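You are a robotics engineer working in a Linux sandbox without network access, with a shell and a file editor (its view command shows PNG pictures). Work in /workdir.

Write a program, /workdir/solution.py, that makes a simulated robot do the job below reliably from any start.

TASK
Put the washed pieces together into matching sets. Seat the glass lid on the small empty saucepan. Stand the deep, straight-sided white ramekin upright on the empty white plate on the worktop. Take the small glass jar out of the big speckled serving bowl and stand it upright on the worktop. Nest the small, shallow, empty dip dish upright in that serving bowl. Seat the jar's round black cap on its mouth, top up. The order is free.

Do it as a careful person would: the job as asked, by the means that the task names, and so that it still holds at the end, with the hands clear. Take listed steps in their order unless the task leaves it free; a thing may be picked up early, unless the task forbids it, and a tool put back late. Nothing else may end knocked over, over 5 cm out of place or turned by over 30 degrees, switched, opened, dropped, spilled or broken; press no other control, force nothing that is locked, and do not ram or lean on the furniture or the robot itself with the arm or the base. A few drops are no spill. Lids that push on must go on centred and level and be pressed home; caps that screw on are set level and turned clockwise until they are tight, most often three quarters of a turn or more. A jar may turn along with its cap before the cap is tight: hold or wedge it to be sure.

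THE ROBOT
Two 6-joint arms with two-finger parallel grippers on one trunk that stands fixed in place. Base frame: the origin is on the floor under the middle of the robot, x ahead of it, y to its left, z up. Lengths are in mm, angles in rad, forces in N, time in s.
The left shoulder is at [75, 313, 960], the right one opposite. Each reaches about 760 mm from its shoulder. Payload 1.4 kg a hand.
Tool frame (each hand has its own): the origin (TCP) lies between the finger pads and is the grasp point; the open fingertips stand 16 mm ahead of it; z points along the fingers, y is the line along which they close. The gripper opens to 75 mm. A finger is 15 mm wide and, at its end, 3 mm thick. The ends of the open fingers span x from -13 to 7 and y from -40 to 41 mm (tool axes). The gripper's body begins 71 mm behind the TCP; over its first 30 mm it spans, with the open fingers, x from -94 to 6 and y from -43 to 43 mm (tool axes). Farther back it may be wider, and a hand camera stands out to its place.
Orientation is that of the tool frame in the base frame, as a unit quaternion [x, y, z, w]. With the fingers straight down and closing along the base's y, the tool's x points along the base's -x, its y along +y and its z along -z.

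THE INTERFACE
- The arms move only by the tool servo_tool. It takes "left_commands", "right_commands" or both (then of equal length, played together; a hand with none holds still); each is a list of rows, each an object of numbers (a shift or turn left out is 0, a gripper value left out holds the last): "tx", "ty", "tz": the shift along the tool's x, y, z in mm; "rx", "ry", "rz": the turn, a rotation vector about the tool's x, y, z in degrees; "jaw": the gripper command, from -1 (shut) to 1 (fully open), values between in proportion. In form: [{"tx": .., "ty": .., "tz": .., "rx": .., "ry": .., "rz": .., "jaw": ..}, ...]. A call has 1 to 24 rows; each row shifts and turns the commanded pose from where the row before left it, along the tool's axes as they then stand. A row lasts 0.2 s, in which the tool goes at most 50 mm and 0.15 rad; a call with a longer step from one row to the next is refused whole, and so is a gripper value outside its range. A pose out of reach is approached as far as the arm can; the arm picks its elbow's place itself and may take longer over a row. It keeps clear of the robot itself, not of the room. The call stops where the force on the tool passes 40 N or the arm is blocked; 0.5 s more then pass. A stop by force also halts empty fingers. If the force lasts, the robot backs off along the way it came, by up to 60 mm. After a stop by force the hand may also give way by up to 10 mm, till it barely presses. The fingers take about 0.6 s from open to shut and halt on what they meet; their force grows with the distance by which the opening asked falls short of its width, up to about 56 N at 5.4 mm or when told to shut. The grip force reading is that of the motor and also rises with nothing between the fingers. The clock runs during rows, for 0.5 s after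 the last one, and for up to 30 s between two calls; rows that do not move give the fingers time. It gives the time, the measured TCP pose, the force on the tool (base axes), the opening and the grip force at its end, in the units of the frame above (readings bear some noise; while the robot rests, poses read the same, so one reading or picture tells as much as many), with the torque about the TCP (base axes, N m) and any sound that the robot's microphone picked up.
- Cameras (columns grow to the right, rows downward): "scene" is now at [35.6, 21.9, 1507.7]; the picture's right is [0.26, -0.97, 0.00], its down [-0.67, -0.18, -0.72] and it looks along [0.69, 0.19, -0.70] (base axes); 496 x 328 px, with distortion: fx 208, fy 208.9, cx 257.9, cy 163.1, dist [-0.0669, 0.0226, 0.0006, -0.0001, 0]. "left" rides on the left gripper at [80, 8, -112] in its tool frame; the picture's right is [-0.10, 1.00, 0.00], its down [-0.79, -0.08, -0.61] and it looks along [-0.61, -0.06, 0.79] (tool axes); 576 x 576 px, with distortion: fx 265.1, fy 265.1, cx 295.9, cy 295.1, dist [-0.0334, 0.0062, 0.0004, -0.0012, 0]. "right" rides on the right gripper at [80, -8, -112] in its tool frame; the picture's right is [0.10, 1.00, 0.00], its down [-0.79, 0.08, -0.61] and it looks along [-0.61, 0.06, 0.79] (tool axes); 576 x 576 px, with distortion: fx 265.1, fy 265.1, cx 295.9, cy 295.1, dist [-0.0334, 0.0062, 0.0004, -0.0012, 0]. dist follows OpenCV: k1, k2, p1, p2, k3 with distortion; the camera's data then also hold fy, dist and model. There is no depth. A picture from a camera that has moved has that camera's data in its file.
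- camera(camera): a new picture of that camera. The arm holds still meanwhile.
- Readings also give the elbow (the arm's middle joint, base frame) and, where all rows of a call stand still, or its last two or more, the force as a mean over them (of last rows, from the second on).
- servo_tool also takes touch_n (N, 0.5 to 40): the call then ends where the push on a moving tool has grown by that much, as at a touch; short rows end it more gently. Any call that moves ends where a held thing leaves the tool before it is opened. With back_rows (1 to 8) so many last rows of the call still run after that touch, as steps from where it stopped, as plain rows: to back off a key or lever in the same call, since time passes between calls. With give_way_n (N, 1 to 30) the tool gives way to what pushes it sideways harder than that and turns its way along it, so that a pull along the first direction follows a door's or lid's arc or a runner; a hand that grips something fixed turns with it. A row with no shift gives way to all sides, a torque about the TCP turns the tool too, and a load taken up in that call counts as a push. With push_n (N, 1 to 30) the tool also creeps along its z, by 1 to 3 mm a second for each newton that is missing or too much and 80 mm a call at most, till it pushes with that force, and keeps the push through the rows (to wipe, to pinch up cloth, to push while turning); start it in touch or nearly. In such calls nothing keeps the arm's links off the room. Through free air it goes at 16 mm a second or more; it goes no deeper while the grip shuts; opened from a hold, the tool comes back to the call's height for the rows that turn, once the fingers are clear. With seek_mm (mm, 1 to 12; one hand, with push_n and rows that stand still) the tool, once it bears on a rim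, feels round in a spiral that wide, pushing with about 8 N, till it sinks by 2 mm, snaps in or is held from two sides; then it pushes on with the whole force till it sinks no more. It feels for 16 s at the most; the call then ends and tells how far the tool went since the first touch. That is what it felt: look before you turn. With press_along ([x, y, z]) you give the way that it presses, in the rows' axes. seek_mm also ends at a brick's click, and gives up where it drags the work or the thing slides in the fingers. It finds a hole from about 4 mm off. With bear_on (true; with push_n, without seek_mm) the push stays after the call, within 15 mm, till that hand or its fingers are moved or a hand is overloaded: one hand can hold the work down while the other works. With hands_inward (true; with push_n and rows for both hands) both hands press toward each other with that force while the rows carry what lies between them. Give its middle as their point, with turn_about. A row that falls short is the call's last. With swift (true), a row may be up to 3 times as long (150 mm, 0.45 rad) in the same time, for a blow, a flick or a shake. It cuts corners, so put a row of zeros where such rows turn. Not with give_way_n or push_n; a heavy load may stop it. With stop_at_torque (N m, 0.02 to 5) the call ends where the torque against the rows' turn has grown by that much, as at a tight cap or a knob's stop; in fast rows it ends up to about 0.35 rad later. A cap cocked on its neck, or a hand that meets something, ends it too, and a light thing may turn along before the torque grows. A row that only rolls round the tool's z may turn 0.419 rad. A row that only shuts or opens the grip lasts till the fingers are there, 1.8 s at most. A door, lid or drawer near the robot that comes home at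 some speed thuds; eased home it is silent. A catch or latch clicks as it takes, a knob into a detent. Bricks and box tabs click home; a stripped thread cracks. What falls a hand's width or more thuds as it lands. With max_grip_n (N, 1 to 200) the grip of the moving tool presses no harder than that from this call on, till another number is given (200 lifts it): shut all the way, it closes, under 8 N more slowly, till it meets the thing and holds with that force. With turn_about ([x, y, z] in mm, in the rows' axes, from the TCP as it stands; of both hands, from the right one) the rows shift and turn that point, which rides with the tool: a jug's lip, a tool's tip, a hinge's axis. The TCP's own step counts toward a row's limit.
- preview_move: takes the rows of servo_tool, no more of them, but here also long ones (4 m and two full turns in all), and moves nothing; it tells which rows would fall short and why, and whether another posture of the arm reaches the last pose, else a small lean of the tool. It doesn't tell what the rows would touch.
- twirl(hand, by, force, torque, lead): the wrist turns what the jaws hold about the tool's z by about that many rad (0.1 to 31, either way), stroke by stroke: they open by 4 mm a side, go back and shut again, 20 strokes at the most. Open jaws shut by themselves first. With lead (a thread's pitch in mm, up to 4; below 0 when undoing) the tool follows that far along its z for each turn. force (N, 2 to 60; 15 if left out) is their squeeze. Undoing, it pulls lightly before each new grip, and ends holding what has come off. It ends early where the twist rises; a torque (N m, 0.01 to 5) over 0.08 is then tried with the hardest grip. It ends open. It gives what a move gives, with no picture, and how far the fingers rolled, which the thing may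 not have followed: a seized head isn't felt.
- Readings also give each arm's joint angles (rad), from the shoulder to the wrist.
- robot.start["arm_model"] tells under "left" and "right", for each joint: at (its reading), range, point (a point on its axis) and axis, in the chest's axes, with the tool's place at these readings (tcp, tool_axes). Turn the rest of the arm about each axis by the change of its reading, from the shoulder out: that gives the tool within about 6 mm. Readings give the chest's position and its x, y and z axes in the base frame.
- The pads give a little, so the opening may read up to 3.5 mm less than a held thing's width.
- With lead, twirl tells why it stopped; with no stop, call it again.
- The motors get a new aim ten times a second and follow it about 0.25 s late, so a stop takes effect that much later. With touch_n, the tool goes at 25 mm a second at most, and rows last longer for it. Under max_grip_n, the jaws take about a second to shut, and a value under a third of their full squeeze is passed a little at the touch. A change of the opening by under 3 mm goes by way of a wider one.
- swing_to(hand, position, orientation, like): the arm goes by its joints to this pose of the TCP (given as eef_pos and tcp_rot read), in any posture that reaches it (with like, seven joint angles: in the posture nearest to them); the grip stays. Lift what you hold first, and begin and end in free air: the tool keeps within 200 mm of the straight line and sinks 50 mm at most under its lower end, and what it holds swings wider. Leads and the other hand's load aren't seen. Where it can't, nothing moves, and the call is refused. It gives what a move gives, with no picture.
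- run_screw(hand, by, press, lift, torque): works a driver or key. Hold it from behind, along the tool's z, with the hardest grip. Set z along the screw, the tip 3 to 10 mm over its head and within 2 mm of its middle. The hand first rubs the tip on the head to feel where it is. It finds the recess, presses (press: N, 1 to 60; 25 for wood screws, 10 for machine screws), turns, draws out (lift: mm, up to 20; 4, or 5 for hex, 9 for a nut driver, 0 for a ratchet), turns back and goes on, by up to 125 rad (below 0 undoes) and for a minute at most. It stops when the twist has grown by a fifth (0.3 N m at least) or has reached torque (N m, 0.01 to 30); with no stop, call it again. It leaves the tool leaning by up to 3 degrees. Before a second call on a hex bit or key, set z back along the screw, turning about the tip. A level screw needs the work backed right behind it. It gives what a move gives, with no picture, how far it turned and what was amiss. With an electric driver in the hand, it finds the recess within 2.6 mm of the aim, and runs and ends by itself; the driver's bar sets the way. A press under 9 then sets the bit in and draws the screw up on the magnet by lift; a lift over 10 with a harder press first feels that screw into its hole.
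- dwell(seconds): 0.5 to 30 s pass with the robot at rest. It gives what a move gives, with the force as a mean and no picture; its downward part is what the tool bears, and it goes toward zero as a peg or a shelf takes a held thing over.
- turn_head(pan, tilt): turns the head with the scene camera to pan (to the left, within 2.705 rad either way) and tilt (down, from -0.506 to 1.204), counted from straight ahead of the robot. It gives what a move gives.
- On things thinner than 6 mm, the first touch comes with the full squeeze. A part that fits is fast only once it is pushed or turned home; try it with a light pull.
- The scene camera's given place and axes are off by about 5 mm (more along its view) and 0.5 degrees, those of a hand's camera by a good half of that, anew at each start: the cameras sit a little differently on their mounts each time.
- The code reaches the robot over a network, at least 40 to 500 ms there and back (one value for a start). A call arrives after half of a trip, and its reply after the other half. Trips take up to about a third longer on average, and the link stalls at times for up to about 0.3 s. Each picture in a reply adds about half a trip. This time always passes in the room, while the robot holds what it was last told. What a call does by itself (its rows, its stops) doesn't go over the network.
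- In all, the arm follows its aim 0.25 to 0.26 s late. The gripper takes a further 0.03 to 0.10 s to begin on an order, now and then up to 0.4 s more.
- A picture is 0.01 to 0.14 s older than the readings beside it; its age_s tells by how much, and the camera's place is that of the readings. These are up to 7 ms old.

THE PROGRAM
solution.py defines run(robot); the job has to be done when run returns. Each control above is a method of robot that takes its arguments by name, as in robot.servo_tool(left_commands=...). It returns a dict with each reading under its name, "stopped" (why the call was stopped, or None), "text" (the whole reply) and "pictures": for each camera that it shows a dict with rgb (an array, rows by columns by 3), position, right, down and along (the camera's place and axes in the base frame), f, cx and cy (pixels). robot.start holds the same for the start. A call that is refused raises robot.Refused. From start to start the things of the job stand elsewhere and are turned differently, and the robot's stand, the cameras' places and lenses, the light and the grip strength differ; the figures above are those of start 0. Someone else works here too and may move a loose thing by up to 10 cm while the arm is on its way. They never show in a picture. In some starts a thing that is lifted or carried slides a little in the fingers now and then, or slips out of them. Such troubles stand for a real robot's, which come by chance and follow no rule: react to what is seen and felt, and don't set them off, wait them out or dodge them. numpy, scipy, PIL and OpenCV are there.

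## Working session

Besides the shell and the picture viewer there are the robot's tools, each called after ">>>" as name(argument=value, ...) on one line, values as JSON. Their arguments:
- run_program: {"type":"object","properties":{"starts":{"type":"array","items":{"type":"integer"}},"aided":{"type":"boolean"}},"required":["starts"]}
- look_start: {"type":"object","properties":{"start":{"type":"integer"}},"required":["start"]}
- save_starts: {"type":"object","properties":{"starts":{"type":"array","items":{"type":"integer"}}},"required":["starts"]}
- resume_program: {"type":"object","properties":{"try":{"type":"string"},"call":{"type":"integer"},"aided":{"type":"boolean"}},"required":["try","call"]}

Start 0 reads:
time: 0.0
left_eef_pos: [309.3, 552.7, 892.8]
left_tcp_rot: [-0.002, 1.0, 0.003, 0.003]
left_wrist_force: [-0.3, -0.6, 0.0]
left_moment: [-0.03, 0.01, 0.01]
left_opening: 75.0
left_grip_force: 0.1
left_joint angles: [-0.712, 0.473, 0.0, 1.583, 1.075, 1.571, -0.709]
left_elbow: [165.7, 392.0, 1195.0]
right_eef_pos: [397.8, -299.0, 886.1]
right_tcp_rot: [-0.004, 1.0, -0.001, 0.003]
right_wrist_force: [0.2, 0.0, 0.1]
right_moment: [-0.02, 0.02, 0.0]
right_opening: 75.0
right_grip_force: 0.1
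right_joint angles: [0.003, 0.463, 0.0, 1.627, 1.045, 1.573, -0.005]
right_elbow: [198.1, -298.9, 1196.1]
chest position: [-0.1, 0.1, 959.8]
chest axes: [[1.0, 0.0, 0.0], [0.0, 1.0, 0.0], [0.0, 0.0, 1.0]]
head pan, tilt: [0.262, 0.771]
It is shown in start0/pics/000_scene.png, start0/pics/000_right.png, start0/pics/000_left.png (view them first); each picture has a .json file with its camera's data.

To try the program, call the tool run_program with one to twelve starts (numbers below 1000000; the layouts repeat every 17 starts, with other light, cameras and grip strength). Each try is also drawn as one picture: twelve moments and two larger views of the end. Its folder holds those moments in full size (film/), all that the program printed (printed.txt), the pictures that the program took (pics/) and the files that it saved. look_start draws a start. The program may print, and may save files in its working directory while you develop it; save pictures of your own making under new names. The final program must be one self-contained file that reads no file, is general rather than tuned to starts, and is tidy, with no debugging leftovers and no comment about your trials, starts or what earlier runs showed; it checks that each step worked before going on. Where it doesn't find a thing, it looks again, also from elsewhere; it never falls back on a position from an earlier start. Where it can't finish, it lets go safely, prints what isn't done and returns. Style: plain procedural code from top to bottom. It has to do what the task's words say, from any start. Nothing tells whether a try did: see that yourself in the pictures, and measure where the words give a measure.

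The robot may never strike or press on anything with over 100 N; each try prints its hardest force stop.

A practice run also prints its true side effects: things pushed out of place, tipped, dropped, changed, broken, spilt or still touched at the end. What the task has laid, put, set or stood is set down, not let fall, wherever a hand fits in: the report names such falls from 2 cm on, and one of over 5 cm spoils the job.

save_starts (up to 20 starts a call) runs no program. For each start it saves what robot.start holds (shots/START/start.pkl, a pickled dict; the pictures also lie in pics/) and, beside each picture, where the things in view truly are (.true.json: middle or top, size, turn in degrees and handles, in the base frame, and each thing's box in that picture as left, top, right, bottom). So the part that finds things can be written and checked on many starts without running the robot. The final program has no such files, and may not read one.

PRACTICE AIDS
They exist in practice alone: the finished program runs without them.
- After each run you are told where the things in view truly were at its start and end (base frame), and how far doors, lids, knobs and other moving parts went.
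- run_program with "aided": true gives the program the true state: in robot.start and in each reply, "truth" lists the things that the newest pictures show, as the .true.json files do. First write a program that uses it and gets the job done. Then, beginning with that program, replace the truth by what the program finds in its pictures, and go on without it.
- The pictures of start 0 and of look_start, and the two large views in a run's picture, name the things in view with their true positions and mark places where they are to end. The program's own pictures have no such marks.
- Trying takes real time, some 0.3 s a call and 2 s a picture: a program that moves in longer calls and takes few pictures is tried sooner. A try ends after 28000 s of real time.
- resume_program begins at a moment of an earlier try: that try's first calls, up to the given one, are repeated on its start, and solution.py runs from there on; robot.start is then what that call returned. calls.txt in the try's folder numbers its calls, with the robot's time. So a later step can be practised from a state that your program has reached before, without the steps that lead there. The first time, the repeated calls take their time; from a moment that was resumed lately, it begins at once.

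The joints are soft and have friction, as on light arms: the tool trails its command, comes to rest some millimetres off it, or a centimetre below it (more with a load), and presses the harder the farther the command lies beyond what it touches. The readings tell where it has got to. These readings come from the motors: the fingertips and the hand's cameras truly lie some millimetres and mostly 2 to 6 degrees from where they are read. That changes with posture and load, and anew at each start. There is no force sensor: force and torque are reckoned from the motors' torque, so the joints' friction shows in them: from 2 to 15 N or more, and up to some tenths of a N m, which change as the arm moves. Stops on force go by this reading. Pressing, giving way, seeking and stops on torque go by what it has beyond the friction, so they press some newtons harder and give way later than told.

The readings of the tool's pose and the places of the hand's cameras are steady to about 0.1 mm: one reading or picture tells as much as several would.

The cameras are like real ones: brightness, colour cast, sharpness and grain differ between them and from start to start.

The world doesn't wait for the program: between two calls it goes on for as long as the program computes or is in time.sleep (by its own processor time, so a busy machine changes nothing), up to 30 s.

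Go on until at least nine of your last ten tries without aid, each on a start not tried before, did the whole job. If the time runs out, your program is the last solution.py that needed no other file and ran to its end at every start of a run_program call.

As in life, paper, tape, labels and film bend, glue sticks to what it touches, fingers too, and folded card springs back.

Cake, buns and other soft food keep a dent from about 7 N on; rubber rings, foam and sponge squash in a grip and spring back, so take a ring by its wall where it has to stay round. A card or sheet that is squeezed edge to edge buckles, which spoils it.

```bash
cd /workdir; ls -laR . | head -50; cat start0/pics/*.json; nproc; free -g; python3 -c "import cv2, scipy, numpy, sys; print(cv2.__version__, scipy.__version__, numpy.__version__, sys.version)"
```

```text
.:
total 16
drwxr-xr-x  4 agent agent 4096 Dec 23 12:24 .
drwxr-xr-x 22 root  root  4096 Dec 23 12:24 ..
drwxr-xr-x  2 agent agent 4096 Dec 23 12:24 pics
drwxr-xr-x  3 agent agent 4096 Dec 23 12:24 start0

./pics:
total 8
drwxr-xr-x 2 agent agent 4096 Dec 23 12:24 .
drwxr-xr-x 4 agent agent 4096 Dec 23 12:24 ..

./start0:
total 12
drwxr-xr-x 3 agent agent 4096 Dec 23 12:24 .
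drwxr-xr-x 4 agent agent 4096 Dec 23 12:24 ..
drwxr-xr-x 2 agent agent 4096 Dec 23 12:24 pics

./start0/pics:
total 1040
drwxr-xr-x 2 agent agent   4096 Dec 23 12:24 .
drwxr-xr-x 3 agent agent   4096 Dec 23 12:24 ..
-rw-r--r-- 1 agent agent    276 Jan  1  1970 000_left.json
-rw-r--r-- 1 agent agent 467400 Jan  1  1970 000_left.png
-rw-r--r-- 1 agent agent    276 Jan  1  1970 000_right.json
-rw-r--r-- 1 agent agent 333493 Jan  1  1970 000_right.png
-rw-r--r-- 1 agent agent    271 Jan  1  1970 000_scene.json
-rw-r--r-- 1 agent agent 234423 Jan  1  1970 000_scene.png
{"position": [228.6, 560.0, 1004.5], "right": [0.0955, 0.9954, 0.0078], "down": [0.7829, -0.0799, 0.6171], "along": [0.6148, -0.0529, -0.7869], "f": 265.1, "cx": 295.9, "cy": 295.1, "fy": 265.1, "dist": [-0.0334, 0.0062, 0.0004, -0.0012, 0], "model": "radial", "age_s": 0.032}{"position": [317.0, -306.8, 997.2], "right": [-0.1049, 0.9944, -0.0004], "down": [0.7836, 0.0829, 0.6157], "along": [0.6124, 0.0644, -0.7879], "f": 265.1, "cx": 295.9, "cy": 295.1, "fy": 265.1, "dist": [-0.0334, 0.0062, 0.0004, -0.0012, 0], "model": "radial", "age_s": 0.041}{"position": [35.6, 21.9, 1507.7], "right": [0.2593, -0.9658, 0.0], "down": [-0.673, -0.1807, -0.7173], "along": [0.6927, 0.186, -0.6968], "f": 208.0, "cx": 257.9, "cy": 163.1, "fy": 208.9, "dist": [-0.0669, 0.0226, 0.0006, -0.0001, 0], "model": "radial", "age_s": 0.035}2
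               total        used        free      shared  buff/cache   available
Mem:               3           0           3           0           0           3
Swap:              0           0           0
4.12.0 1.16.1 2.3.5 3.13.15 (main, Aug  5 2026, 12:25:43) [GCC 15.3.0]
```

View /workdir/start0/pics/000_scene.png

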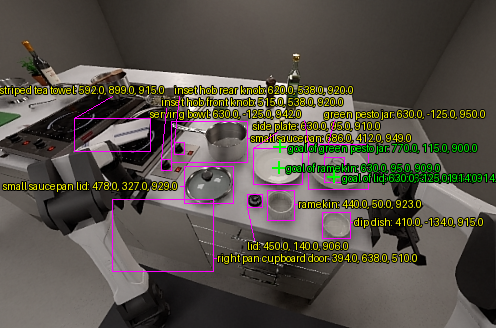

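View /workdir/start0/pics/000_right.png

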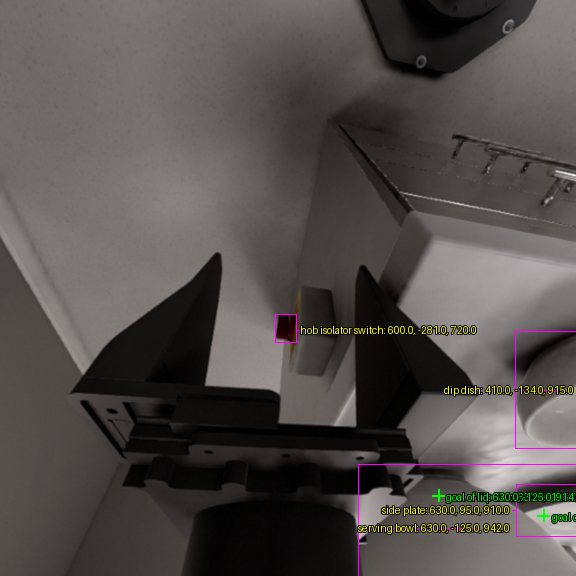

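View /workdir/start0/pics/000_left.png

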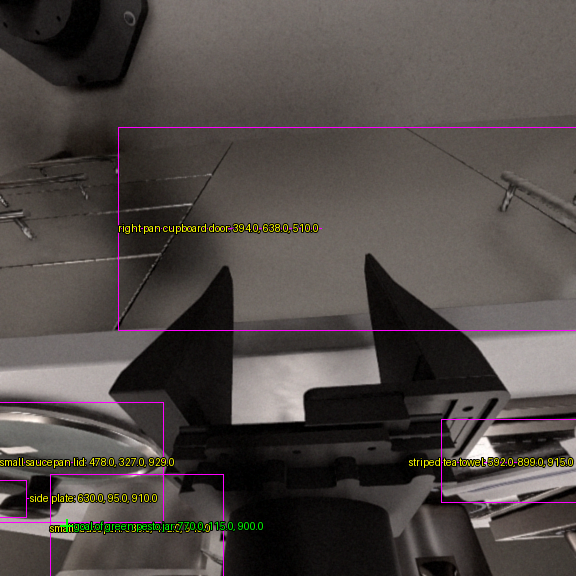

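>>> save_starts(starts=[0,1,2,3,4,5,6,7,8,9,10,11,12,13,14,15,16])

```text
shots/0: start.pkl, pics/000_scene.true.json, pics/000_right.true.json, pics/000_left.true.json
shots/1: start.pkl, pics/000_scene.true.json, pics/000_right.true.json, pics/000_left.true.json
shots/2: start.pkl, pics/000_scene.true.json, pics/000_right.true.json, pics/000_left.true.json
shots/3: start.pkl, pics/000_scene.true.json, pics/000_right.true.json, pics/000_left.true.json
shots/4: start.pkl, pics/000_scene.true.json, pics/000_right.true.json, pics/000_left.true.json
shots/5: start.pkl, pics/000_scene.true.json, pics/000_right.true.json, pics/000_left.true.json
shots/6: start.pkl, pics/000_scene.true.json, pics/000_right.true.json, pics/000_left.true.json
shots/7: start.pkl, pics/000_scene.true.json, pics/000_right.true.json, pics/000_left.true.json
shots/8: start.pkl, pics/000_scene.true.json, pics/000_right.true.json, pics/000_left.true.json
shots/9: start.pkl, pics/000_scene.true.json, pics/000_right.true.json, pics/000_left.true.json
shots/10: start.pkl, pics/000_scene.true.json, pics/000_right.true.json, pics/000_left.true.json
shots/11: start.pkl, pics/000_scene.true.json, pics/000_right.true.json, pics/000_left.true.json
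shots/12: start.pkl, pics/000_scene.true.json, pics/000_right.true.json, pics/000_left.true.json
shots/13: start.pkl, pics/000_scene.true.json, pics/000_right.true.json, pics/000_left.true.json
shots/14: start.pkl, pics/000_scene.true.json, pics/000_right.true.json, pics/000_left.true.json
shots/15: start.pkl, pics/000_scene.true.json, pics/000_right.true.json, pics/000_left.true.json
shots/16: start.pkl, pics/000_scene.true.json, pics/000_right.true.json, pics/000_left.true.json
```

```bash
cd /workdir; ls shots/0 shots/0/pics; cat shots/0/pics/000_scene.true.json; echo; python3 -c "
import pickle
d=pickle.load(open('shots/0/start.pkl','rb'))
for k,v in d.items():
    if k=='pictures':
        for c,p in v.items():
            print(c,{a:(b if a!='rgb' else b.shape) for a,b in p.items()})
    else: print(k,':',v)
"
```

```text
shots/0:
pics
start.pkl

shots/0/pics:
000_left.json
000_left.png
000_left.true.json
000_right.json
000_right.png
000_right.true.json
000_scene.json
000_scene.png
000_scene.true.json
{"time_s": 0.0, "things": [{"name": "small saucepan lid", "centre": [478.0, 327.0, 929.0], "size": [180.0, 180.0, 58.0], "yaw": -97.0, "tilt": 0, "foot_top_z": [900.0, 958.0], "handles": [[478.0, 327.0, 952.0]], "box": [184, 166, 233, 203]}, {"name": "small saucepan", "centre": [686.0, 412.0, 949.0], "size": [344.0, 178.0, 97.0], "yaw": 90.0, "tilt": 0, "foot_top_z": [900.0, 997.0], "handles": [[686.0, 521.0, 985.0]], "box": [171, 121, 247, 162]}, {"name": "ramekin", "centre": [440.0, 50.0, 923.0], "size": [90.0, 88.0, 46.0], "yaw": -90.0, "tilt": 0, "foot_top_z": [900.0, 946.0], "box": [267, 190, 294, 220]}, {"name": "side plate", "centre": [630.0, 95.0, 910.0], "size": [200.0, 197.0, 20.0], "yaw": -90.0, "tilt": 0, "foot_top_z": [900.0, 920.0], "box": [253, 148, 302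, 184]}, {"name": "green pesto jar", "centre": [630.0, -125.0, 950.0], "size": [60.0, 60.0, 86.0], "yaw": -90.0, "tilt": 0, "foot_top_z": [907.0, 993.0], "box": [324, 157, 344, 182]}, {"name": "right worktop", "top": [770.0, 115.0, 900.0], "size": [670.0, 780.0], "yaw": -90.0}, {"name": "dip dish", "centre": [410.0, -134.0, 915.0], "size": [85.0, 83.0, 30.0], "yaw": 104.0, "tilt": 0, "foot_top_z": [900.0, 930.0], "box": [322, 212, 350, 238]}, {"name": "serving bowl", "centre": [630.0, -125.0, 942.0], "size": [212.0, 209.0, 85.0], "yaw": -90.0, "tilt": 0, "foot_top_z": [900.0, 985.0], "box": [308, 144, 368, 189]}, {"name": "lid", "centre": [450.0, 140.0, 906.0], "size": [51.0, 51.0, 13.0], "yaw": -90.0, "tilt": 0, "foot_top_z": [900.0, 913.0], "box": [247, 194, 262, 207]}, {"name": "inset hob front knob", "centre": [515.0, 538.0, 920.0], "handles": [[515.0, 538.0, 929.0]], "moves": "turns", "axis": [0.0, 0.0, -1.0], "pivot": [515.0, 538.0, 906.0], "now": 0.0, "shut_open": [0.0, 240.0], "box": [161, 159, 171, 170]}, {"name": "hob isolator switch", "centre": [600.0, -281.0, 720.0], "handles": [[600.0, -290.0, 720.0]], "moves": "turns", "axis": [0.0, 1.0, 0.0], "pivot": [600.0, -270.0, 720.0], "now": 90.0, "shut_open": [0.0, 90.0]}, {"name": "inset hob rear knob", "centre": [620.0, 538.0, 920.0], "handles": [[620.0, 538.0, 929.0]], "moves": "turns", "axis": [0.0, 0.0, -1.0], "pivot": [620.0, 538.0, 906.0], "now": 0.0, "shut_open": [0.0, 240.0], "box": [174, 142, 184, 154]}, {"name": "right pan cupboard door", "centre": [394.0, 638.0, 510.0], "handles": [[347.0, 828.0, 747.0]], "moves": "turns", "axis": [0.0, 0.0, 1.0], "pivot": [385.0, 402.0, 509.0], "now": 0.0, "shut_open": [0.0, 108.0], "box": [112, 199, 213, 271]}, {"name": "striped tea towel", "centre": [592.0, 899.0, 915.0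], "corners": [[824.0, 835.0, 913.0], [436.0, 997.0, 917.0], [382.0, 928.0, 906.0], [663.0, 733.0, 921.0]], "top_z": 932.0, "own_corners": [[794.0, 860.0, 913.0], [824.0, 835.0, 913.0], [518.0, 810.0, 913.0], [472.0, 796.0, 915.0]], "lies_open": 0.38, "box": [74, 118, 150, 151]}]}
stopped : None
text : time: 0.0
left_eef_pos: [309.3, 552.7, 892.8]
left_tcp_rot: [-0.002, 1.0, 0.003, 0.003]
left_wrist_force: [-0.3, -0.6, 0.0]
left_moment: [-0.03, 0.01, 0.01]
left_opening: 75.0
left_grip_force: 0.1
left_joint angles: [-0.712, 0.473, 0.0, 1.583, 1.075, 1.571, -0.709]
left_elbow: [165.7, 392.0, 1195.0]
right_eef_pos: [397.8, -299.0, 886.1]
right_tcp_rot: [-0.004, 1.0, -0.001, 0.003]
right_wrist_force: [0.2, 0.0, 0.1]
right_moment: [-0.02, 0.02, 0.0]
right_opening: 75.0
right_grip_force: 0.1
right_joint angles: [0.003, 0.463, 0.0, 1.627, 1.045, 1.573, -0.005]
right_elbow: [198.1, -298.9, 1196.1]
chest position: [-0.1, 0.1, 959.8]
chest axes: [[1.0, 0.0, 0.0], [0.0, 1.0, 0.0], [0.0, 0.0, 1.0]]
head pan, tilt: [0.262, 0.771]
time : 0.0
left_eef_pos : [309.3, 552.7, 892.8]
left_tcp_rot : [-0.002, 1.0, 0.003, 0.003]
left_wrist_force : [-0.3, -0.6, 0.0]
left_moment : [-0.03, 0.01, 0.01]
left_opening : 75.0
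left_grip_force : 0.1
left_joint angles : [-0.712, 0.473, 0.0, 1.583, 1.075, 1.571, -0.709]
left_elbow : [165.7, 392.0, 1195.0]
right_eef_pos : [397.8, -299.0, 886.1]
right_tcp_rot : [-0.004, 1.0, -0.001, 0.003]
right_wrist_force : [0.2, 0.0, 0.1]
right_moment : [-0.02, 0.02, 0.0]
right_opening : 75.0
right_grip_force : 0.1
right_joint angles : [0.003, 0.463, 0.0, 1.627, 1.045, 1.573, -0.005]
right_elbow : [198.1, -298.9, 1196.1]
chest position : [-0.1, 0.1, 959.8]
chest axes : [[1.0, 0.0, 0.0], [0.0, 1.0, 0.0], [0.0, 0.0, 1.0]]
head pan, tilt : [0.262, 0.771]
scene {'position': array([  35.6,   21.9, 1507.7]), 'right': array([ 0.2593, -0.9658,  0.    ]), 'down': array([-0.673 , -0.1807, -0.7173]), 'along': array([ 0.6927,  0.186 , -0.6968]), 'f': 208.0, 'cx': 257.9, 'cy': 163.1, 'fy': 208.9, 'dist': array([-0.0669,  0.0226,  0.0006, -0.0001,  0.    ]), 'model': 'radial', 'age_s': 0.035, 'rgb': (328, 496, 3)}
right {'position': array([ 317. , -306.8,  997.2]), 'right': array([-1.049e-01,  9.944e-01, -4.000e-04]), 'down': array([0.7836, 0.0829, 0.6157]), 'along': array([ 0.6124,  0.0644, -0.7879]), 'f': 265.1, 'cx': 295.9, 'cy': 295.1, 'fy': 265.1, 'dist': array([-0.0334,  0.0062,  0.0004, -0.0012,  0.    ]), 'model': 'radial', 'age_s': 0.041, 'rgb': (576, 576, 3)}
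left {'position': array([ 228.6,  560. , 1004.5]), 'right': array([0.0955, 0.9954, 0.0078]), 'down': array([ 0.7829, -0.0799,  0.6171]), 'along': array([ 0.6148, -0.0529, -0.7869]), 'f': 265.1, 'cx': 295.9, 'cy': 295.1, 'fy': 265.1, 'dist': array([-0.0334,  0.0062,  0.0004, -0.0012,  0.    ]), 'model': 'radial', 'age_s': 0.032, 'rgb': (576, 576, 3)}
arm_model : {'left': {'at': [-0.71209, 0.47368, 0.0, 1.58336, 1.07512, 1.5701, -0.70878], 'range': [[-2.58309, 3.01942], [-1.53589, 2.05949], [0.0, 0.0], [0.03491, 3.05433], [-1.53589, 1.53589], [0.03491, 3.10669], [-2.05949, 2.05949]], 'point': [[60.0, 300.0, -40.9], [75.2, 313.1, 0.0], [75.2, 313.1, 0.0], [166.3, 391.8, 234.9], [351.5, 551.6, 173.5], [381.9, 577.9, 99.8], [352.3, 552.3, 64.2]], 'axis': [[0.0, 0.0, -1.0], [-0.6535, 0.757, 0.0], [0.0, 0.0, 0.0], [-0.6535, 0.757, 0.0], [-0.6535, 0.757, 0.0], [0.7569, 0.6534, 0.0094], [-0.0076, -0.0056, 1.0]], 'slides': [False, False, False, False, False, False, False], 'tcp': [309.3, 552.9, -67.2], 'tool_axes': [[-1.0, -0.0034, -0.0076], [-0.0034, 1.0, 0.0055], [0.0076, 0.0056, -1.0]]}, 'right': {'at': [0.00401, 0.46338, 0.0, 1.62665, 1.04632, 1.57219, -0.00471], 'range': [[-2.58309, 3.01942], [-1.53589, 2.05949], [0.0, 0.0], [0.03491, 3.05433], [-1.53589, 1.53589], [0.03491, 3.10669], [-2.05949, 2.05949]], 'point': [[60.0, -300.0, -40.9], [80.0, -299.9, 0.0], [80.0, -299.9, 0.0], [198.0, -299.4, 236.2], [440.5, -298.5, 166.7], [480.4, -298.3, 92.9], [441.0, -298.5, 57.4]], 'axis': [[0.0, 0.0, 1.0], [-0.004, 1.0, 0.0], [0.0, 0.0, 0.0], [-0.004, 1.0, 0.0], [-0.004, 1.0, 0.0], [-1.0, -0.004, -0.0053], [0.0053, -0.0013, -1.0]], 'slides': [False, False, False, False, False, False, False], 'tcp': [397.7, -299.1, -73.9], 'tool_axes': [[-0.9999, -0.0088, -0.0053], [-0.0088, 1.0, -0.0014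], [0.0053, -0.0013, -1.0]]}}
```

```bash
cd /workdir; cat > lay.py <<'E'
import json,pickle,numpy as np
for s in range(17):
    d=pickle.load(open(f'shots/{s}/start.pkl','rb'))
    T={}
    for c in ['scene','left','right']:
        for t in json.load(open(f'shots/{s}/pics/000_{c}.true.json'))['things']:
            T[t['name']]=t
    print('==',s,'L',d['left_eef_pos'],'R',d['right_eef_pos'],'head',d['head pan, tilt'],'chest',d['chest position'], d['pictures']['scene']['position'],d['pictures']['scene']['f'])
    for n,t in T.items():
        print('   ',n,t.get('centre',t.get('top')),t.get('size'),t.get('yaw'),t.get('tilt'),t.get('foot_top_z'),t.get('handles') if 'sauce' in n else '')
E
python3 lay.py
```

```text
== 0 L [309.3, 552.7, 892.8] R [397.8, -299.0, 886.1] head [0.262, 0.771] chest [-0.1, 0.1, 959.8] [  35.6   21.9 1507.7] 208.0
    small saucepan lid [478.0, 327.0, 929.0] [180.0, 180.0, 58.0] -97.0 0 [900.0, 958.0] [[478.0, 327.0, 952.0]]
    small saucepan [686.0, 412.0, 949.0] [344.0, 178.0, 97.0] 90.0 0 [900.0, 997.0] [[686.0, 521.0, 985.0]]
    ramekin [440.0, 50.0, 923.0] [90.0, 88.0, 46.0] -90.0 0 [900.0, 946.0] 
    side plate [630.0, 95.0, 910.0] [200.0, 197.0, 20.0] -90.0 0 [900.0, 920.0] 
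    green pesto jar [630.0, -125.0, 950.0] [60.0, 60.0, 86.0] -90.0 0 [907.0, 993.0] 
    right worktop [770.0, 115.0, 900.0] [670.0, 780.0] -90.0 None None 
    dip dish [410.0, -134.0, 915.0] [85.0, 83.0, 30.0] 104.0 0 [900.0, 930.0] 
    serving bowl [630.0, -125.0, 942.0] [212.0, 209.0, 85.0] -90.0 0 [900.0, 985.0] 
    lid [450.0, 140.0, 906.0] [51.0, 51.0, 13.0] -90.0 0 [900.0, 913.0] 
    inset hob front knob [515.0, 538.0, 920.0] None None None None 
    hob isolator switch [600.0, -281.0, 720.0] None None None None 
    inset hob rear knob [620.0, 538.0, 920.0] None None None None 
    right pan cupboard door [394.0, 638.0, 510.0] None None None None 
    striped tea towel [592.0, 899.0, 915.0] None None None None 
== 1 L [307.1, 298.5, 885.3] R [307.2, -300.4, 884.7] head [0.147, 0.834] chest [0.2, -0.1, 959.9] [  34.5   11.9 1502.5] 227.9
    small saucepan lid [470.0, 200.0, 929.0] [180.0, 180.0, 58.0] -90.0 0 [900.0, 958.0] [[470.0, 200.0, 952.0]]
    small saucepan [676.0, 282.0, 949.0] [344.0, 178.0, 97.0] 91.0 0 [900.0, 997.0] [[675.0, 391.0, 985.0]]
    ramekin [434.0, -140.0, 923.0] [90.0, 88.0, 46.0] 43.0 0 [900.0, 946.0] 
    side plate [630.0, -5.0, 910.0] [200.0, 197.0, 20.0] -90.0 0 [900.0, 920.0] 
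    green pesto jar [630.0, -225.0, 950.0] [60.0, 60.0, 86.0] -90.0 0 [907.0, 993.0] 
    right worktop [770.0, 15.0, 900.0] [670.0, 780.0] -90.0 None None 
    dip dish [433.0, -298.0, 915.0] [85.0, 83.0, 30.0] -85.0 0 [900.0, 930.0] 
    serving bowl [630.0, -225.0, 942.0] [212.0, 209.0, 85.0] -90.0 0 [900.0, 985.0] 
    lid [450.0, 40.0, 906.0] [51.0, 51.0, 13.0] -90.0 0 [900.0, 913.0] 
    inset hob front knob [515.0, 438.0, 920.0] None None None None 
    inset hob rear knob [620.0, 438.0, 920.0] None None None None 
    top utensil chest drawer [592.0, 0.0, 779.0] None None None None 
== 2 L [309.1, 551.8, 887.7] R [398.4, -302.3, 885.8] head [0.099, 0.819] chest [-0.1, -0.2, 960.0] [  35.7    8.2 1503.7] 208.2
    small saucepan lid [470.0, 300.0, 929.0] [180.0, 180.0, 58.0] -90.0 0 [900.0, 958.0] [[470.0, 300.0, 952.0]]
    small saucepan [711.0, 404.0, 949.0] [344.0, 178.0, 97.0] 99.0 0 [900.0, 997.0] [[694.0, 512.0, 985.0]]
    ramekin [424.0, 28.0, 923.0] [90.0, 88.0, 46.0] -175.0 0 [900.0, 946.0] 
    side plate [630.0, 95.0, 910.0] [200.0, 197.0, 20.0] -90.0 0 [900.0, 920.0] 
    green pesto jar [630.0, -125.0, 950.0] [60.0, 60.0, 86.0] -90.0 0 [907.0, 993.0] 
    right worktop [770.0, 115.0, 900.0] [670.0, 780.0] -90.0 None None 
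    dip dish [430.0, -102.0, 915.0] [85.0, 83.0, 30.0] -74.0 0 [900.0, 930.0] 
    serving bowl [630.0, -125.0, 942.0] [212.0, 209.0, 85.0] -90.0 0 [900.0, 985.0] 
    lid [450.0, 140.0, 906.0] [51.0, 51.0, 13.0] -90.0 0 [900.0, 913.0] 
    inset hob front knob [515.0, 538.0, 920.0] None None None None 
    hob isolator switch [600.0, -281.0, 720.0] None None None None 
    inset hob rear knob [620.0, 538.0, 920.0] None None None None 
    right pan cupboard door [394.0, 638.0, 510.0] None None None None 
    striped tea towel [592.0, 899.0, 915.0] None None None None 
== 3 L [306.4, 300.2, 885.3] R [293.2, -377.7, 884.3] head [-0.23, 0.77] chest [-0.1, 0.1, 959.9] [  36.3  -19.4 1507.9] 231.3
    small saucepan lid [431.0, 70.0, 929.0] [180.0, 180.0, 58.0] -169.0 0 [900.0, 958.0] [[431.0, 70.0, 952.0]]
    small saucepan [679.0, 138.0, 949.0] [344.0, 178.0, 97.0] 94.0 0 [900.0, 997.0] [[672.0, 247.0, 985.0]]
    ramekin [399.0, -226.0, 923.0] [90.0, 88.0, 46.0] -154.0 0 [900.0, 946.0] 
    side plate [630.0, -155.0, 910.0] [200.0, 197.0, 20.0] -90.0 0 [900.0, 920.0] 
    green pesto jar [630.0, -375.0, 950.0] [60.0, 60.0, 86.0] -90.0 0 [907.0, 993.0] 
    right worktop [770.0, -135.0, 900.0] [670.0, 780.0] -90.0 None None 
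    dip dish [453.0, -430.0, 915.0] [85.0, 83.0, 30.0] 118.0 0 [900.0, 930.0] 
    serving bowl [630.0, -375.0, 942.0] [212.0, 209.0, 85.0] -90.0 0 [900.0, 985.0] 
    lid [450.0, -110.0, 906.0] [51.0, 51.0, 13.0] -90.0 0 [900.0, 913.0] 
    inset hob front knob [515.0, 288.0, 920.0] None None None None 
    inset hob rear knob [620.0, 288.0, 920.0] None None None None 
    top utensil chest drawer [592.0, -150.0, 779.0] None None None None 
    right pan cupboard door [394.0, 388.0, 510.0] None None None None 
    second utensil chest drawer [592.0, -150.0, 635.0] None None None None 
== 4 L [305.3, 300.3, 884.8] R [305.7, -298.2, 884.5] head [-0.033, 0.726] chest [-0.0, 0.1, 960.1] [  40.5   -2.9 1511.7] 224.4
    small saucepan lid [448.0, 236.0, 929.0] [180.0, 180.0, 58.0] 113.0 0 [900.0, 958.0] [[448.0, 236.0, 952.0]]
    small saucepan [700.0, 289.0, 949.0] [344.0, 178.0, 97.0] 88.0 0 [900.0, 997.0] [[705.0, 398.0, 985.0]]
    ramekin [420.0, -93.0, 923.0] [90.0, 88.0, 46.0] 106.0 0 [900.0, 946.0] 
    side plate [630.0, -5.0, 910.0] [200.0, 197.0, 20.0] -90.0 0 [900.0, 920.0] 
    green pesto jar [630.0, -225.0, 950.0] [60.0, 60.0, 86.0] -90.0 0 [907.0, 993.0] 
    right worktop [770.0, 15.0, 900.0] [670.0, 780.0] -90.0 None None 
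    dip dish [441.0, -237.0, 915.0] [85.0, 83.0, 30.0] 175.0 0 [900.0, 930.0] 
    serving bowl [630.0, -225.0, 942.0] [212.0, 209.0, 85.0] -90.0 0 [900.0, 985.0] 
    lid [450.0, 40.0, 906.0] [51.0, 51.0, 13.0] -90.0 0 [900.0, 913.0] 
    inset hob front knob [515.0, 438.0, 920.0] None None None None 
    inset hob rear knob [620.0, 438.0, 920.0] None None None None 
    top utensil chest drawer [592.0, 0.0, 779.0] None None None None 
== 5 L [236.4, 463.2, 1034.6] R [383.3, -409.7, 886.3] head [0.084, 1.014] chest [-0.1, -0.1, 960.1] [  24.4    5.9 1488.8] 208.5
    small saucepan lid [371.0, 218.0, 929.0] [180.0, 180.0, 58.0] 179.0 0 [900.0, 958.0] [[371.0, 218.0, 952.0]]
    small saucepan [625.0, 275.0, 949.0] [344.0, 178.0, 97.0] 90.0 0 [900.0, 997.0] [[625.0, 384.0, 985.0]]
    ramekin [409.0, -96.0, 923.0] [90.0, 88.0, 46.0] -86.0 0 [900.0, 946.0] 
    side plate [580.0, -5.0, 910.0] [200.0, 197.0, 20.0] -90.0 0 [900.0, 920.0] 
    green pesto jar [580.0, -225.0, 950.0] [60.0, 60.0, 86.0] -90.0 0 [907.0, 993.0] 
    right worktop [720.0, 15.0, 900.0] [670.0, 780.0] -90.0 None None 
    dip dish [397.0, -290.0, 915.0] [85.0, 83.0, 30.0] -146.0 0 [900.0, 930.0] 
    serving bowl [580.0, -225.0, 942.0] [212.0, 209.0, 85.0] -90.0 0 [900.0, 985.0] 
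    lid [400.0, 40.0, 906.0] [51.0, 51.0, 13.0] -90.0 0 [900.0, 913.0] 
    hob isolator switch [550.0, -381.0, 720.0] None None None None 
    inset hob front knob [465.0, 438.0, 920.0] None None None None 
    inset hob rear knob [570.0, 438.0, 920.0] None None None None 
== 6 L [266.8, 467.5, 885.7] R [378.5, -406.1, 884.9] head [0.187, 0.745] chest [0.1, -0.1, 959.9] [  38.3   15.9 1510. ] 228.8
    small saucepan lid [441.0, 286.0, 929.0] [180.0, 180.0, 58.0] -85.0 0 [900.0, 958.0] [[441.0, 286.0, 952.0]]
    small saucepan [714.0, 361.0, 949.0] [344.0, 178.0, 97.0] 76.0 0 [900.0, 997.0] [[740.0, 467.0, 985.0]]
    ramekin [429.0, -35.0, 923.0] [90.0, 88.0, 46.0] 155.0 0 [900.0, 946.0] 
    side plate [630.0, 45.0, 910.0] [200.0, 197.0, 20.0] -90.0 0 [900.0, 920.0] 
    green pesto jar [630.0, -175.0, 950.0] [60.0, 60.0, 86.0] -90.0 0 [907.0, 993.0] 
    right worktop [770.0, 65.0, 900.0] [670.0, 780.0] -90.0 None None 
    dip dish [398.0, -254.0, 915.0] [85.0, 83.0, 30.0] 16.0 0 [900.0, 930.0] 
    serving bowl [630.0, -175.0, 942.0] [212.0, 209.0, 85.0] -90.0 0 [900.0, 985.0] 
    lid [450.0, 90.0, 906.0] [51.0, 51.0, 13.0] -90.0 0 [900.0, 913.0] 
    inset hob front knob [515.0, 488.0, 920.0] None None None None 
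    hob isolator switch [600.0, -331.0, 720.0] None None None None 
    inset hob rear knob [620.0, 488.0, 920.0] None None None None 
    right pan cupboard door [394.0, 588.0, 510.0] None None None None 
== 7 L [306.3, 301.4, 884.5] R [299.4, -244.1, 884.4] head [-0.045, 0.862] chest [-0.1, 0.0, 960.2] [  33.8   -3.6 1500.3] 253.2
    small saucepan lid [452.0, 242.0, 929.0] [180.0, 180.0, 58.0] 5.0 0 [900.0, 958.0] [[452.0, 242.0, 952.0]]
    small saucepan [675.0, 275.0, 949.0] [344.0, 178.0, 97.0] 90.0 0 [900.0, 997.0] [[675.0, 384.0, 985.0]]
    ramekin [463.0, -64.0, 923.0] [90.0, 88.0, 46.0] -82.0 0 [900.0, 946.0] 
    side plate [630.0, -5.0, 910.0] [200.0, 197.0, 20.0] -90.0 0 [900.0, 920.0] 
    green pesto jar [630.0, -225.0, 950.0] [60.0, 60.0, 86.0] -90.0 0 [907.0, 993.0] 
    right worktop [770.0, 15.0, 900.0] [670.0, 780.0] -90.0 None None 
    dip dish [418.0, -219.0, 915.0] [85.0, 83.0, 30.0] -38.0 0 [900.0, 930.0] 
    serving bowl [630.0, -225.0, 942.0] [212.0, 209.0, 85.0] -90.0 0 [900.0, 985.0] 
    lid [450.0, 40.0, 906.0] [51.0, 51.0, 13.0] -90.0 0 [900.0, 913.0] 
    inset hob front knob [515.0, 438.0, 920.0] None None None None 
    inset hob rear knob [620.0, 438.0, 920.0] None None None None 
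    top utensil chest drawer [592.0, 0.0, 779.0] None None None None 
== 8 L [306.2, 299.9, 884.8] R [305.7, -300.4, 884.4] head [0.056, 0.766] chest [-0.1, 0.0, 959.9] [  38.6    4.7 1508.2] 276.0
    small saucepan lid [462.0, 215.0, 929.0] [180.0, 180.0, 58.0] 177.0 0 [900.0, 958.0] [[462.0, 215.0, 952.0]]
    small saucepan [696.0, 254.0, 949.0] [344.0, 178.0, 97.0] 82.0 0 [900.0, 997.0] [[711.0, 363.0, 985.0]]
    ramekin [422.0, -121.0, 923.0] [90.0, 88.0, 46.0] 65.0 0 [900.0, 946.0] 
    side plate [661.0, -51.0, 910.0] [200.0, 197.0, 20.0] -3.0 0 [900.0, 920.0] 
    green pesto jar [630.0, -275.0, 950.0] [60.0, 60.0, 86.0] -90.0 0 [907.0, 993.0] 
    right worktop [770.0, -35.0, 900.0] [670.0, 780.0] -90.0 None None 
    dip dish [460.0, -290.0, 915.0] [85.0, 83.0, 30.0] 177.0 0 [900.0, 930.0] 
    serving bowl [630.0, -275.0, 942.0] [212.0, 209.0, 85.0] -90.0 0 [900.0, 985.0] 
    lid [450.0, -10.0, 906.0] [51.0, 51.0, 13.0] -90.0 0 [900.0, 913.0] 
    inset hob front knob [515.0, 388.0, 920.0] None None None None 
    inset hob rear knob [620.0, 388.0, 920.0] None None None None 
    top utensil chest drawer [592.0, -50.0, 779.0] None None None None 
    right pan cupboard door [394.0, 488.0, 510.0] None None None None 
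== 9 L [237.1, 462.4, 1034.4] R [379.3, -408.8, 885.6] head [0.112, 0.817] chest [-0.1, 0.1, 960.2] [  35.8    9.1 1503.8] 249.9
    small saucepan lid [420.0, 200.0, 929.0] [180.0, 180.0, 58.0] -90.0 0 [900.0, 958.0] [[420.0, 200.0, 952.0]]
    small saucepan [625.0, 275.0, 949.0] [344.0, 178.0, 97.0] 90.0 0 [900.0, 997.0] [[625.0, 384.0, 985.0]]
    ramekin [415.0, -53.0, 923.0] [90.0, 88.0, 46.0] 5.0 0 [900.0, 946.0] 
    side plate [580.0, -5.0, 910.0] [200.0, 197.0, 20.0] -90.0 0 [900.0, 920.0] 
    green pesto jar [580.0, -225.0, 950.0] [60.0, 60.0, 86.0] -90.0 0 [907.0, 993.0] 
    right worktop [720.0, 15.0, 900.0] [670.0, 780.0] -90.0 None None 
    dip dish [370.0, -217.0, 915.0] [85.0, 83.0, 30.0] 12.0 0 [900.0, 930.0] 
    serving bowl [580.0, -225.0, 942.0] [212.0, 209.0, 85.0] -90.0 0 [900.0, 985.0] 
    lid [400.0, 40.0, 906.0] [51.0, 51.0, 13.0] -90.0 0 [900.0, 913.0] 
    hob isolator switch [550.0, -381.0, 720.0] None None None None 
    inset hob front knob [465.0, 438.0, 920.0] None None None None 
    inset hob rear knob [570.0, 438.0, 920.0] None None None None 
    top utensil chest drawer [542.0, 0.0, 779.0] None None None None 
== 10 L [307.1, 300.5, 884.9] R [307.8, -300.2, 884.2] head [-0.171, 0.717] chest [0.1, -0.3, 960.1] [  39.7  -14.8 1512.4] 242.0
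    small saucepan lid [471.0, 47.0, 929.0] [180.0, 180.0, 58.0] 2.0 0 [900.0, 958.0] [[471.0, 47.0, 952.0]]
    small saucepan [730.0, 111.0, 949.0] [344.0, 178.0, 97.0] 90.0 0 [900.0, 997.0] [[731.0, 220.0, 985.0]]
    ramekin [479.0, -251.0, 923.0] [90.0, 88.0, 46.0] -98.0 0 [900.0, 946.0] 
    side plate [680.0, -205.0, 910.0] [200.0, 197.0, 20.0] -90.0 0 [900.0, 920.0] 
    green pesto jar [680.0, -425.0, 950.0] [60.0, 60.0, 86.0] -90.0 0 [907.0, 993.0] 
    right worktop [820.0, -185.0, 900.0] [670.0, 780.0] -90.0 None None 
    dip dish [446.0, -481.0, 915.0] [85.0, 83.0, 30.0] 179.0 0 [900.0, 930.0] 
    serving bowl [680.0, -425.0, 942.0] [212.0, 209.0, 85.0] -90.0 0 [900.0, 985.0] 
    lid [500.0, -160.0, 906.0] [51.0, 51.0, 13.0] -90.0 0 [900.0, 913.0] 
    inset hob front knob [565.0, 238.0, 920.0] None None None None 
    top utensil chest drawer [642.0, -200.0, 779.0] None None None None 
    inset hob rear knob [670.0, 238.0, 920.0] None None None None 
    right pan cupboard door [444.0, 338.0, 510.0] None None None None 
    second utensil chest drawer [642.0, -200.0, 635.0] None None None None 
    striped tea towel [642.0, 599.0, 915.0] None None None None 
== 11 L [305.8, 300.2, 884.2] R [291.9, -377.3, 884.2] head [-0.014, 0.798] chest [0.1, -0.2, 960.1] [ 3.7200e+01 -1.2000e+00  1.5056e+03] 279.2
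    small saucepan lid [443.0, 160.0, 929.0] [180.0, 180.0, 58.0] 96.0 0 [900.0, 958.0] [[443.0, 160.0, 952.0]]
    small saucepan [675.0, 225.0, 949.0] [344.0, 178.0, 97.0] 90.0 0 [900.0, 997.0] [[675.0, 334.0, 985.0]]
    ramekin [411.0, -100.0, 923.0] [90.0, 88.0, 46.0] -87.0 0 [900.0, 946.0] 
    side plate [630.0, -55.0, 910.0] [200.0, 197.0, 20.0] -90.0 0 [900.0, 920.0] 
    green pesto jar [630.0, -275.0, 950.0] [60.0, 60.0, 86.0] -90.0 0 [907.0, 993.0] 
    right worktop [770.0, -35.0, 900.0] [670.0, 780.0] -90.0 None None 
    dip dish [390.0, -261.0, 915.0] [85.0, 83.0, 30.0] 6.0 0 [900.0, 930.0] 
    serving bowl [630.0, -275.0, 942.0] [212.0, 209.0, 85.0] -90.0 0 [900.0, 985.0] 
    lid [450.0, -10.0, 906.0] [51.0, 51.0, 13.0] -90.0 0 [900.0, 913.0] 
    inset hob front knob [515.0, 388.0, 920.0] None None None None 
    inset hob rear knob [620.0, 388.0, 920.0] None None None None 
    hob isolator switch [600.0, -431.0, 720.0] None None None None 
    right pan cupboard door [394.0, 488.0, 510.0] None None None None 
== 12 L [306.3, 298.9, 884.7] R [292.6, -376.5, 884.2] head [0.084, 0.768] chest [-0.1, 0.1, 959.9] [  38.4    7.2 1508. ] 225.9
    small saucepan lid [445.0, 197.0, 929.0] [180.0, 180.0, 58.0] 85.0 0 [900.0, 958.0] [[445.0, 197.0, 952.0]]
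    small saucepan [675.0, 225.0, 949.0] [344.0, 178.0, 97.0] 90.0 0 [900.0, 997.0] [[675.0, 334.0, 985.0]]
    ramekin [413.0, -111.0, 923.0] [90.0, 88.0, 46.0] -7.0 0 [900.0, 946.0] 
    side plate [630.0, -55.0, 910.0] [200.0, 197.0, 20.0] -90.0 0 [900.0, 920.0] 
    green pesto jar [630.0, -275.0, 950.0] [60.0, 60.0, 86.0] -90.0 0 [907.0, 993.0] 
    right worktop [770.0, -35.0, 900.0] [670.0, 780.0] -90.0 None None 
    dip dish [404.0, -259.0, 915.0] [85.0, 83.0, 30.0] 94.0 0 [900.0, 930.0] 
    serving bowl [630.0, -275.0, 942.0] [212.0, 209.0, 85.0] -90.0 0 [900.0, 985.0] 
    lid [450.0, -10.0, 906.0] [51.0, 51.0, 13.0] -90.0 0 [900.0, 913.0] 
    inset hob front knob [515.0, 388.0, 920.0] None None None None 
    inset hob rear knob [620.0, 388.0, 920.0] None None None None 
    hob isolator switch [600.0, -431.0, 720.0] None None None None 
    right pan cupboard door [394.0, 488.0, 510.0] None None None None 
== 13 L [305.5, 299.4, 884.8] R [302.3, -300.4, 884.4] head [-0.075, 0.93] chest [-0.0, -0.1, 960.1] [  29.8   -5.7 1495. ] 209.0
    small saucepan lid [449.0, 213.0, 929.0] [180.0, 180.0, 58.0] 79.0 0 [900.0, 958.0] [[449.0, 213.0, 952.0]]
    small saucepan [675.0, 275.0, 949.0] [344.0, 178.0, 97.0] 90.0 0 [900.0, 997.0] [[675.0, 384.0, 985.0]]
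    ramekin [423.0, -81.0, 923.0] [90.0, 88.0, 46.0] -35.0 0 [900.0, 946.0] 
    side plate [630.0, -5.0, 910.0] [200.0, 197.0, 20.0] -90.0 0 [900.0, 920.0] 
    green pesto jar [630.0, -225.0, 950.0] [60.0, 60.0, 86.0] -90.0 0 [907.0, 993.0] 
    right worktop [770.0, 15.0, 900.0] [670.0, 780.0] -90.0 None None 
    dip dish [424.0, -294.0, 915.0] [85.0, 83.0, 30.0] -44.0 0 [900.0, 930.0] 
    serving bowl [630.0, -225.0, 942.0] [212.0, 209.0, 85.0] -90.0 0 [900.0, 985.0] 
    lid [450.0, 40.0, 906.0] [51.0, 51.0, 13.0] -90.0 0 [900.0, 913.0] 
    inset hob front knob [515.0, 438.0, 920.0] None None None None 
    inset hob rear knob [620.0, 438.0, 920.0] None None None None 
    top utensil chest drawer [592.0, 0.0, 779.0] None None None None 
== 14 L [308.0, 299.0, 885.4] R [306.6, -300.5, 884.6] head [0.037, 0.864] chest [0.0, -0.1, 960.0] [  33.7    2.9 1500.1] 226.4
    small saucepan lid [435.0, 179.0, 929.0] [180.0, 180.0, 58.0] 100.0 0 [900.0, 958.0] [[435.0, 179.0, 952.0]]
    small saucepan [695.0, 261.0, 949.0] [344.0, 178.0, 97.0] 90.0 0 [900.0, 997.0] [[694.0, 370.0, 985.0]]
    ramekin [397.0, -102.0, 923.0] [90.0, 88.0, 46.0] 176.0 0 [900.0, 946.0] 
    side plate [630.0, -55.0, 910.0] [200.0, 197.0, 20.0] -90.0 0 [900.0, 920.0] 
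    green pesto jar [630.0, -275.0, 950.0] [60.0, 60.0, 86.0] -90.0 0 [907.0, 993.0] 
    right worktop [770.0, -35.0, 900.0] [670.0, 780.0] -90.0 None None 
    dip dish [434.0, -234.0, 915.0] [85.0, 83.0, 30.0] -154.0 0 [900.0, 930.0] 
    serving bowl [630.0, -275.0, 942.0] [212.0, 209.0, 85.0] -90.0 0 [900.0, 985.0] 
    lid [450.0, -10.0, 906.0] [51.0, 51.0, 13.0] -90.0 0 [900.0, 913.0] 
    inset hob front knob [515.0, 388.0, 920.0] None None None None 
    inset hob rear knob [620.0, 388.0, 920.0] None None None None 
    top utensil chest drawer [592.0, -50.0, 779.0] None None None None 
    right pan cupboard door [394.0, 488.0, 510.0] None None None None 
== 15 L [308.2, 303.2, 885.5] R [303.1, -299.7, 884.1] head [0.176, 0.747] chest [0.1, -0.1, 960.0] [  38.3   15.  1509.8] 248.5
    small saucepan lid [453.0, 273.0, 929.0] [180.0, 180.0, 58.0] -8.0 0 [900.0, 958.0] [[453.0, 273.0, 952.0]]
    small saucepan [675.0, 325.0, 949.0] [344.0, 178.0, 97.0] 90.0 0 [900.0, 997.0] [[675.0, 434.0, 985.0]]
    ramekin [445.0, -7.0, 923.0] [90.0, 88.0, 46.0] 153.0 0 [900.0, 946.0] 
    side plate [630.0, 45.0, 910.0] [200.0, 197.0, 20.0] -90.0 0 [900.0, 920.0] 
    green pesto jar [630.0, -175.0, 950.0] [60.0, 60.0, 86.0] -90.0 0 [907.0, 993.0] 
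    right worktop [770.0, 65.0, 900.0] [670.0, 780.0] -90.0 None None 
    dip dish [405.0, -131.0, 915.0] [85.0, 83.0, 30.0] 77.0 0 [900.0, 930.0] 
    serving bowl [630.0, -175.0, 942.0] [212.0, 209.0, 85.0] -90.0 0 [900.0, 985.0] 
    lid [450.0, 90.0, 906.0] [51.0, 51.0, 13.0] -90.0 0 [900.0, 913.0] 
    inset hob front knob [515.0, 488.0, 920.0] None None None None 
    hob isolator switch [600.0, -331.0, 720.0] None None None None 
    inset hob rear knob [620.0, 488.0, 920.0] None None None None 
    top utensil chest drawer [592.0, 50.0, 779.0] None None None None 
== 16 L [266.1, 470.5, 883.7] R [305.1, -298.9, 883.7] head [0.222, 0.934] chest [-0.2, 0.1, 960.0] [  27.8   16.6 1494.6] 240.3
    small saucepan lid [471.0, 311.0, 929.0] [180.0, 180.0, 58.0] 81.0 0 [900.0, 958.0] [[471.0, 311.0, 952.0]]
    small saucepan [675.0, 325.0, 949.0] [344.0, 178.0, 97.0] 90.0 0 [900.0, 997.0] [[675.0, 434.0, 985.0]]
    ramekin [441.0, -28.0, 923.0] [90.0, 88.0, 46.0] 14.0 0 [900.0, 946.0] 
    side plate [630.0, 45.0, 910.0] [200.0, 197.0, 20.0] -90.0 0 [900.0, 920.0] 
    green pesto jar [630.0, -175.0, 950.0] [60.0, 60.0, 86.0] -90.0 0 [907.0, 993.0] 
    right worktop [770.0, 65.0, 900.0] [670.0, 780.0] -90.0 None None 
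    dip dish [425.0, -188.0, 915.0] [85.0, 83.0, 30.0] 154.0 0 [900.0, 930.0] 
    serving bowl [630.0, -175.0, 942.0] [212.0, 209.0, 85.0] -90.0 0 [900.0, 985.0] 
    lid [450.0, 90.0, 906.0] [51.0, 51.0, 13.0] -90.0 0 [900.0, 913.0] 
    inset hob front knob [515.0, 488.0, 920.0] None None None None 
    hob isolator switch [600.0, -331.0, 720.0] None None None None 
    inset hob rear knob [620.0, 488.0, 920.0] None None None None 
    right pan cupboard door [394.0, 588.0, 510.0] None None None None 
```

```bash
cd /workdir; python3 -c "
import cv2,numpy as np,pickle
ims=[pickle.load(open(f'shots/{s}/start.pkl','rb'))['pictures']['scene']['rgb'][:,:,::-1] for s in range(17)]
ims.append(ims[0]*0)
for k in range(2):
    g=np.vstack([np.hstack(ims[k*9+r*3:k*9+r*3+3]) for r in range(3)])
    cv2.imwrite(f'/tmp/g{k}.png',g)
cv2.imwrite('/tmp/s0.png',cv2.resize(ims[0][90:270,140:400],None,fx=5,fy=5,interpolation=cv2.INTER_CUBIC))
"
```

```text
(no output)
```

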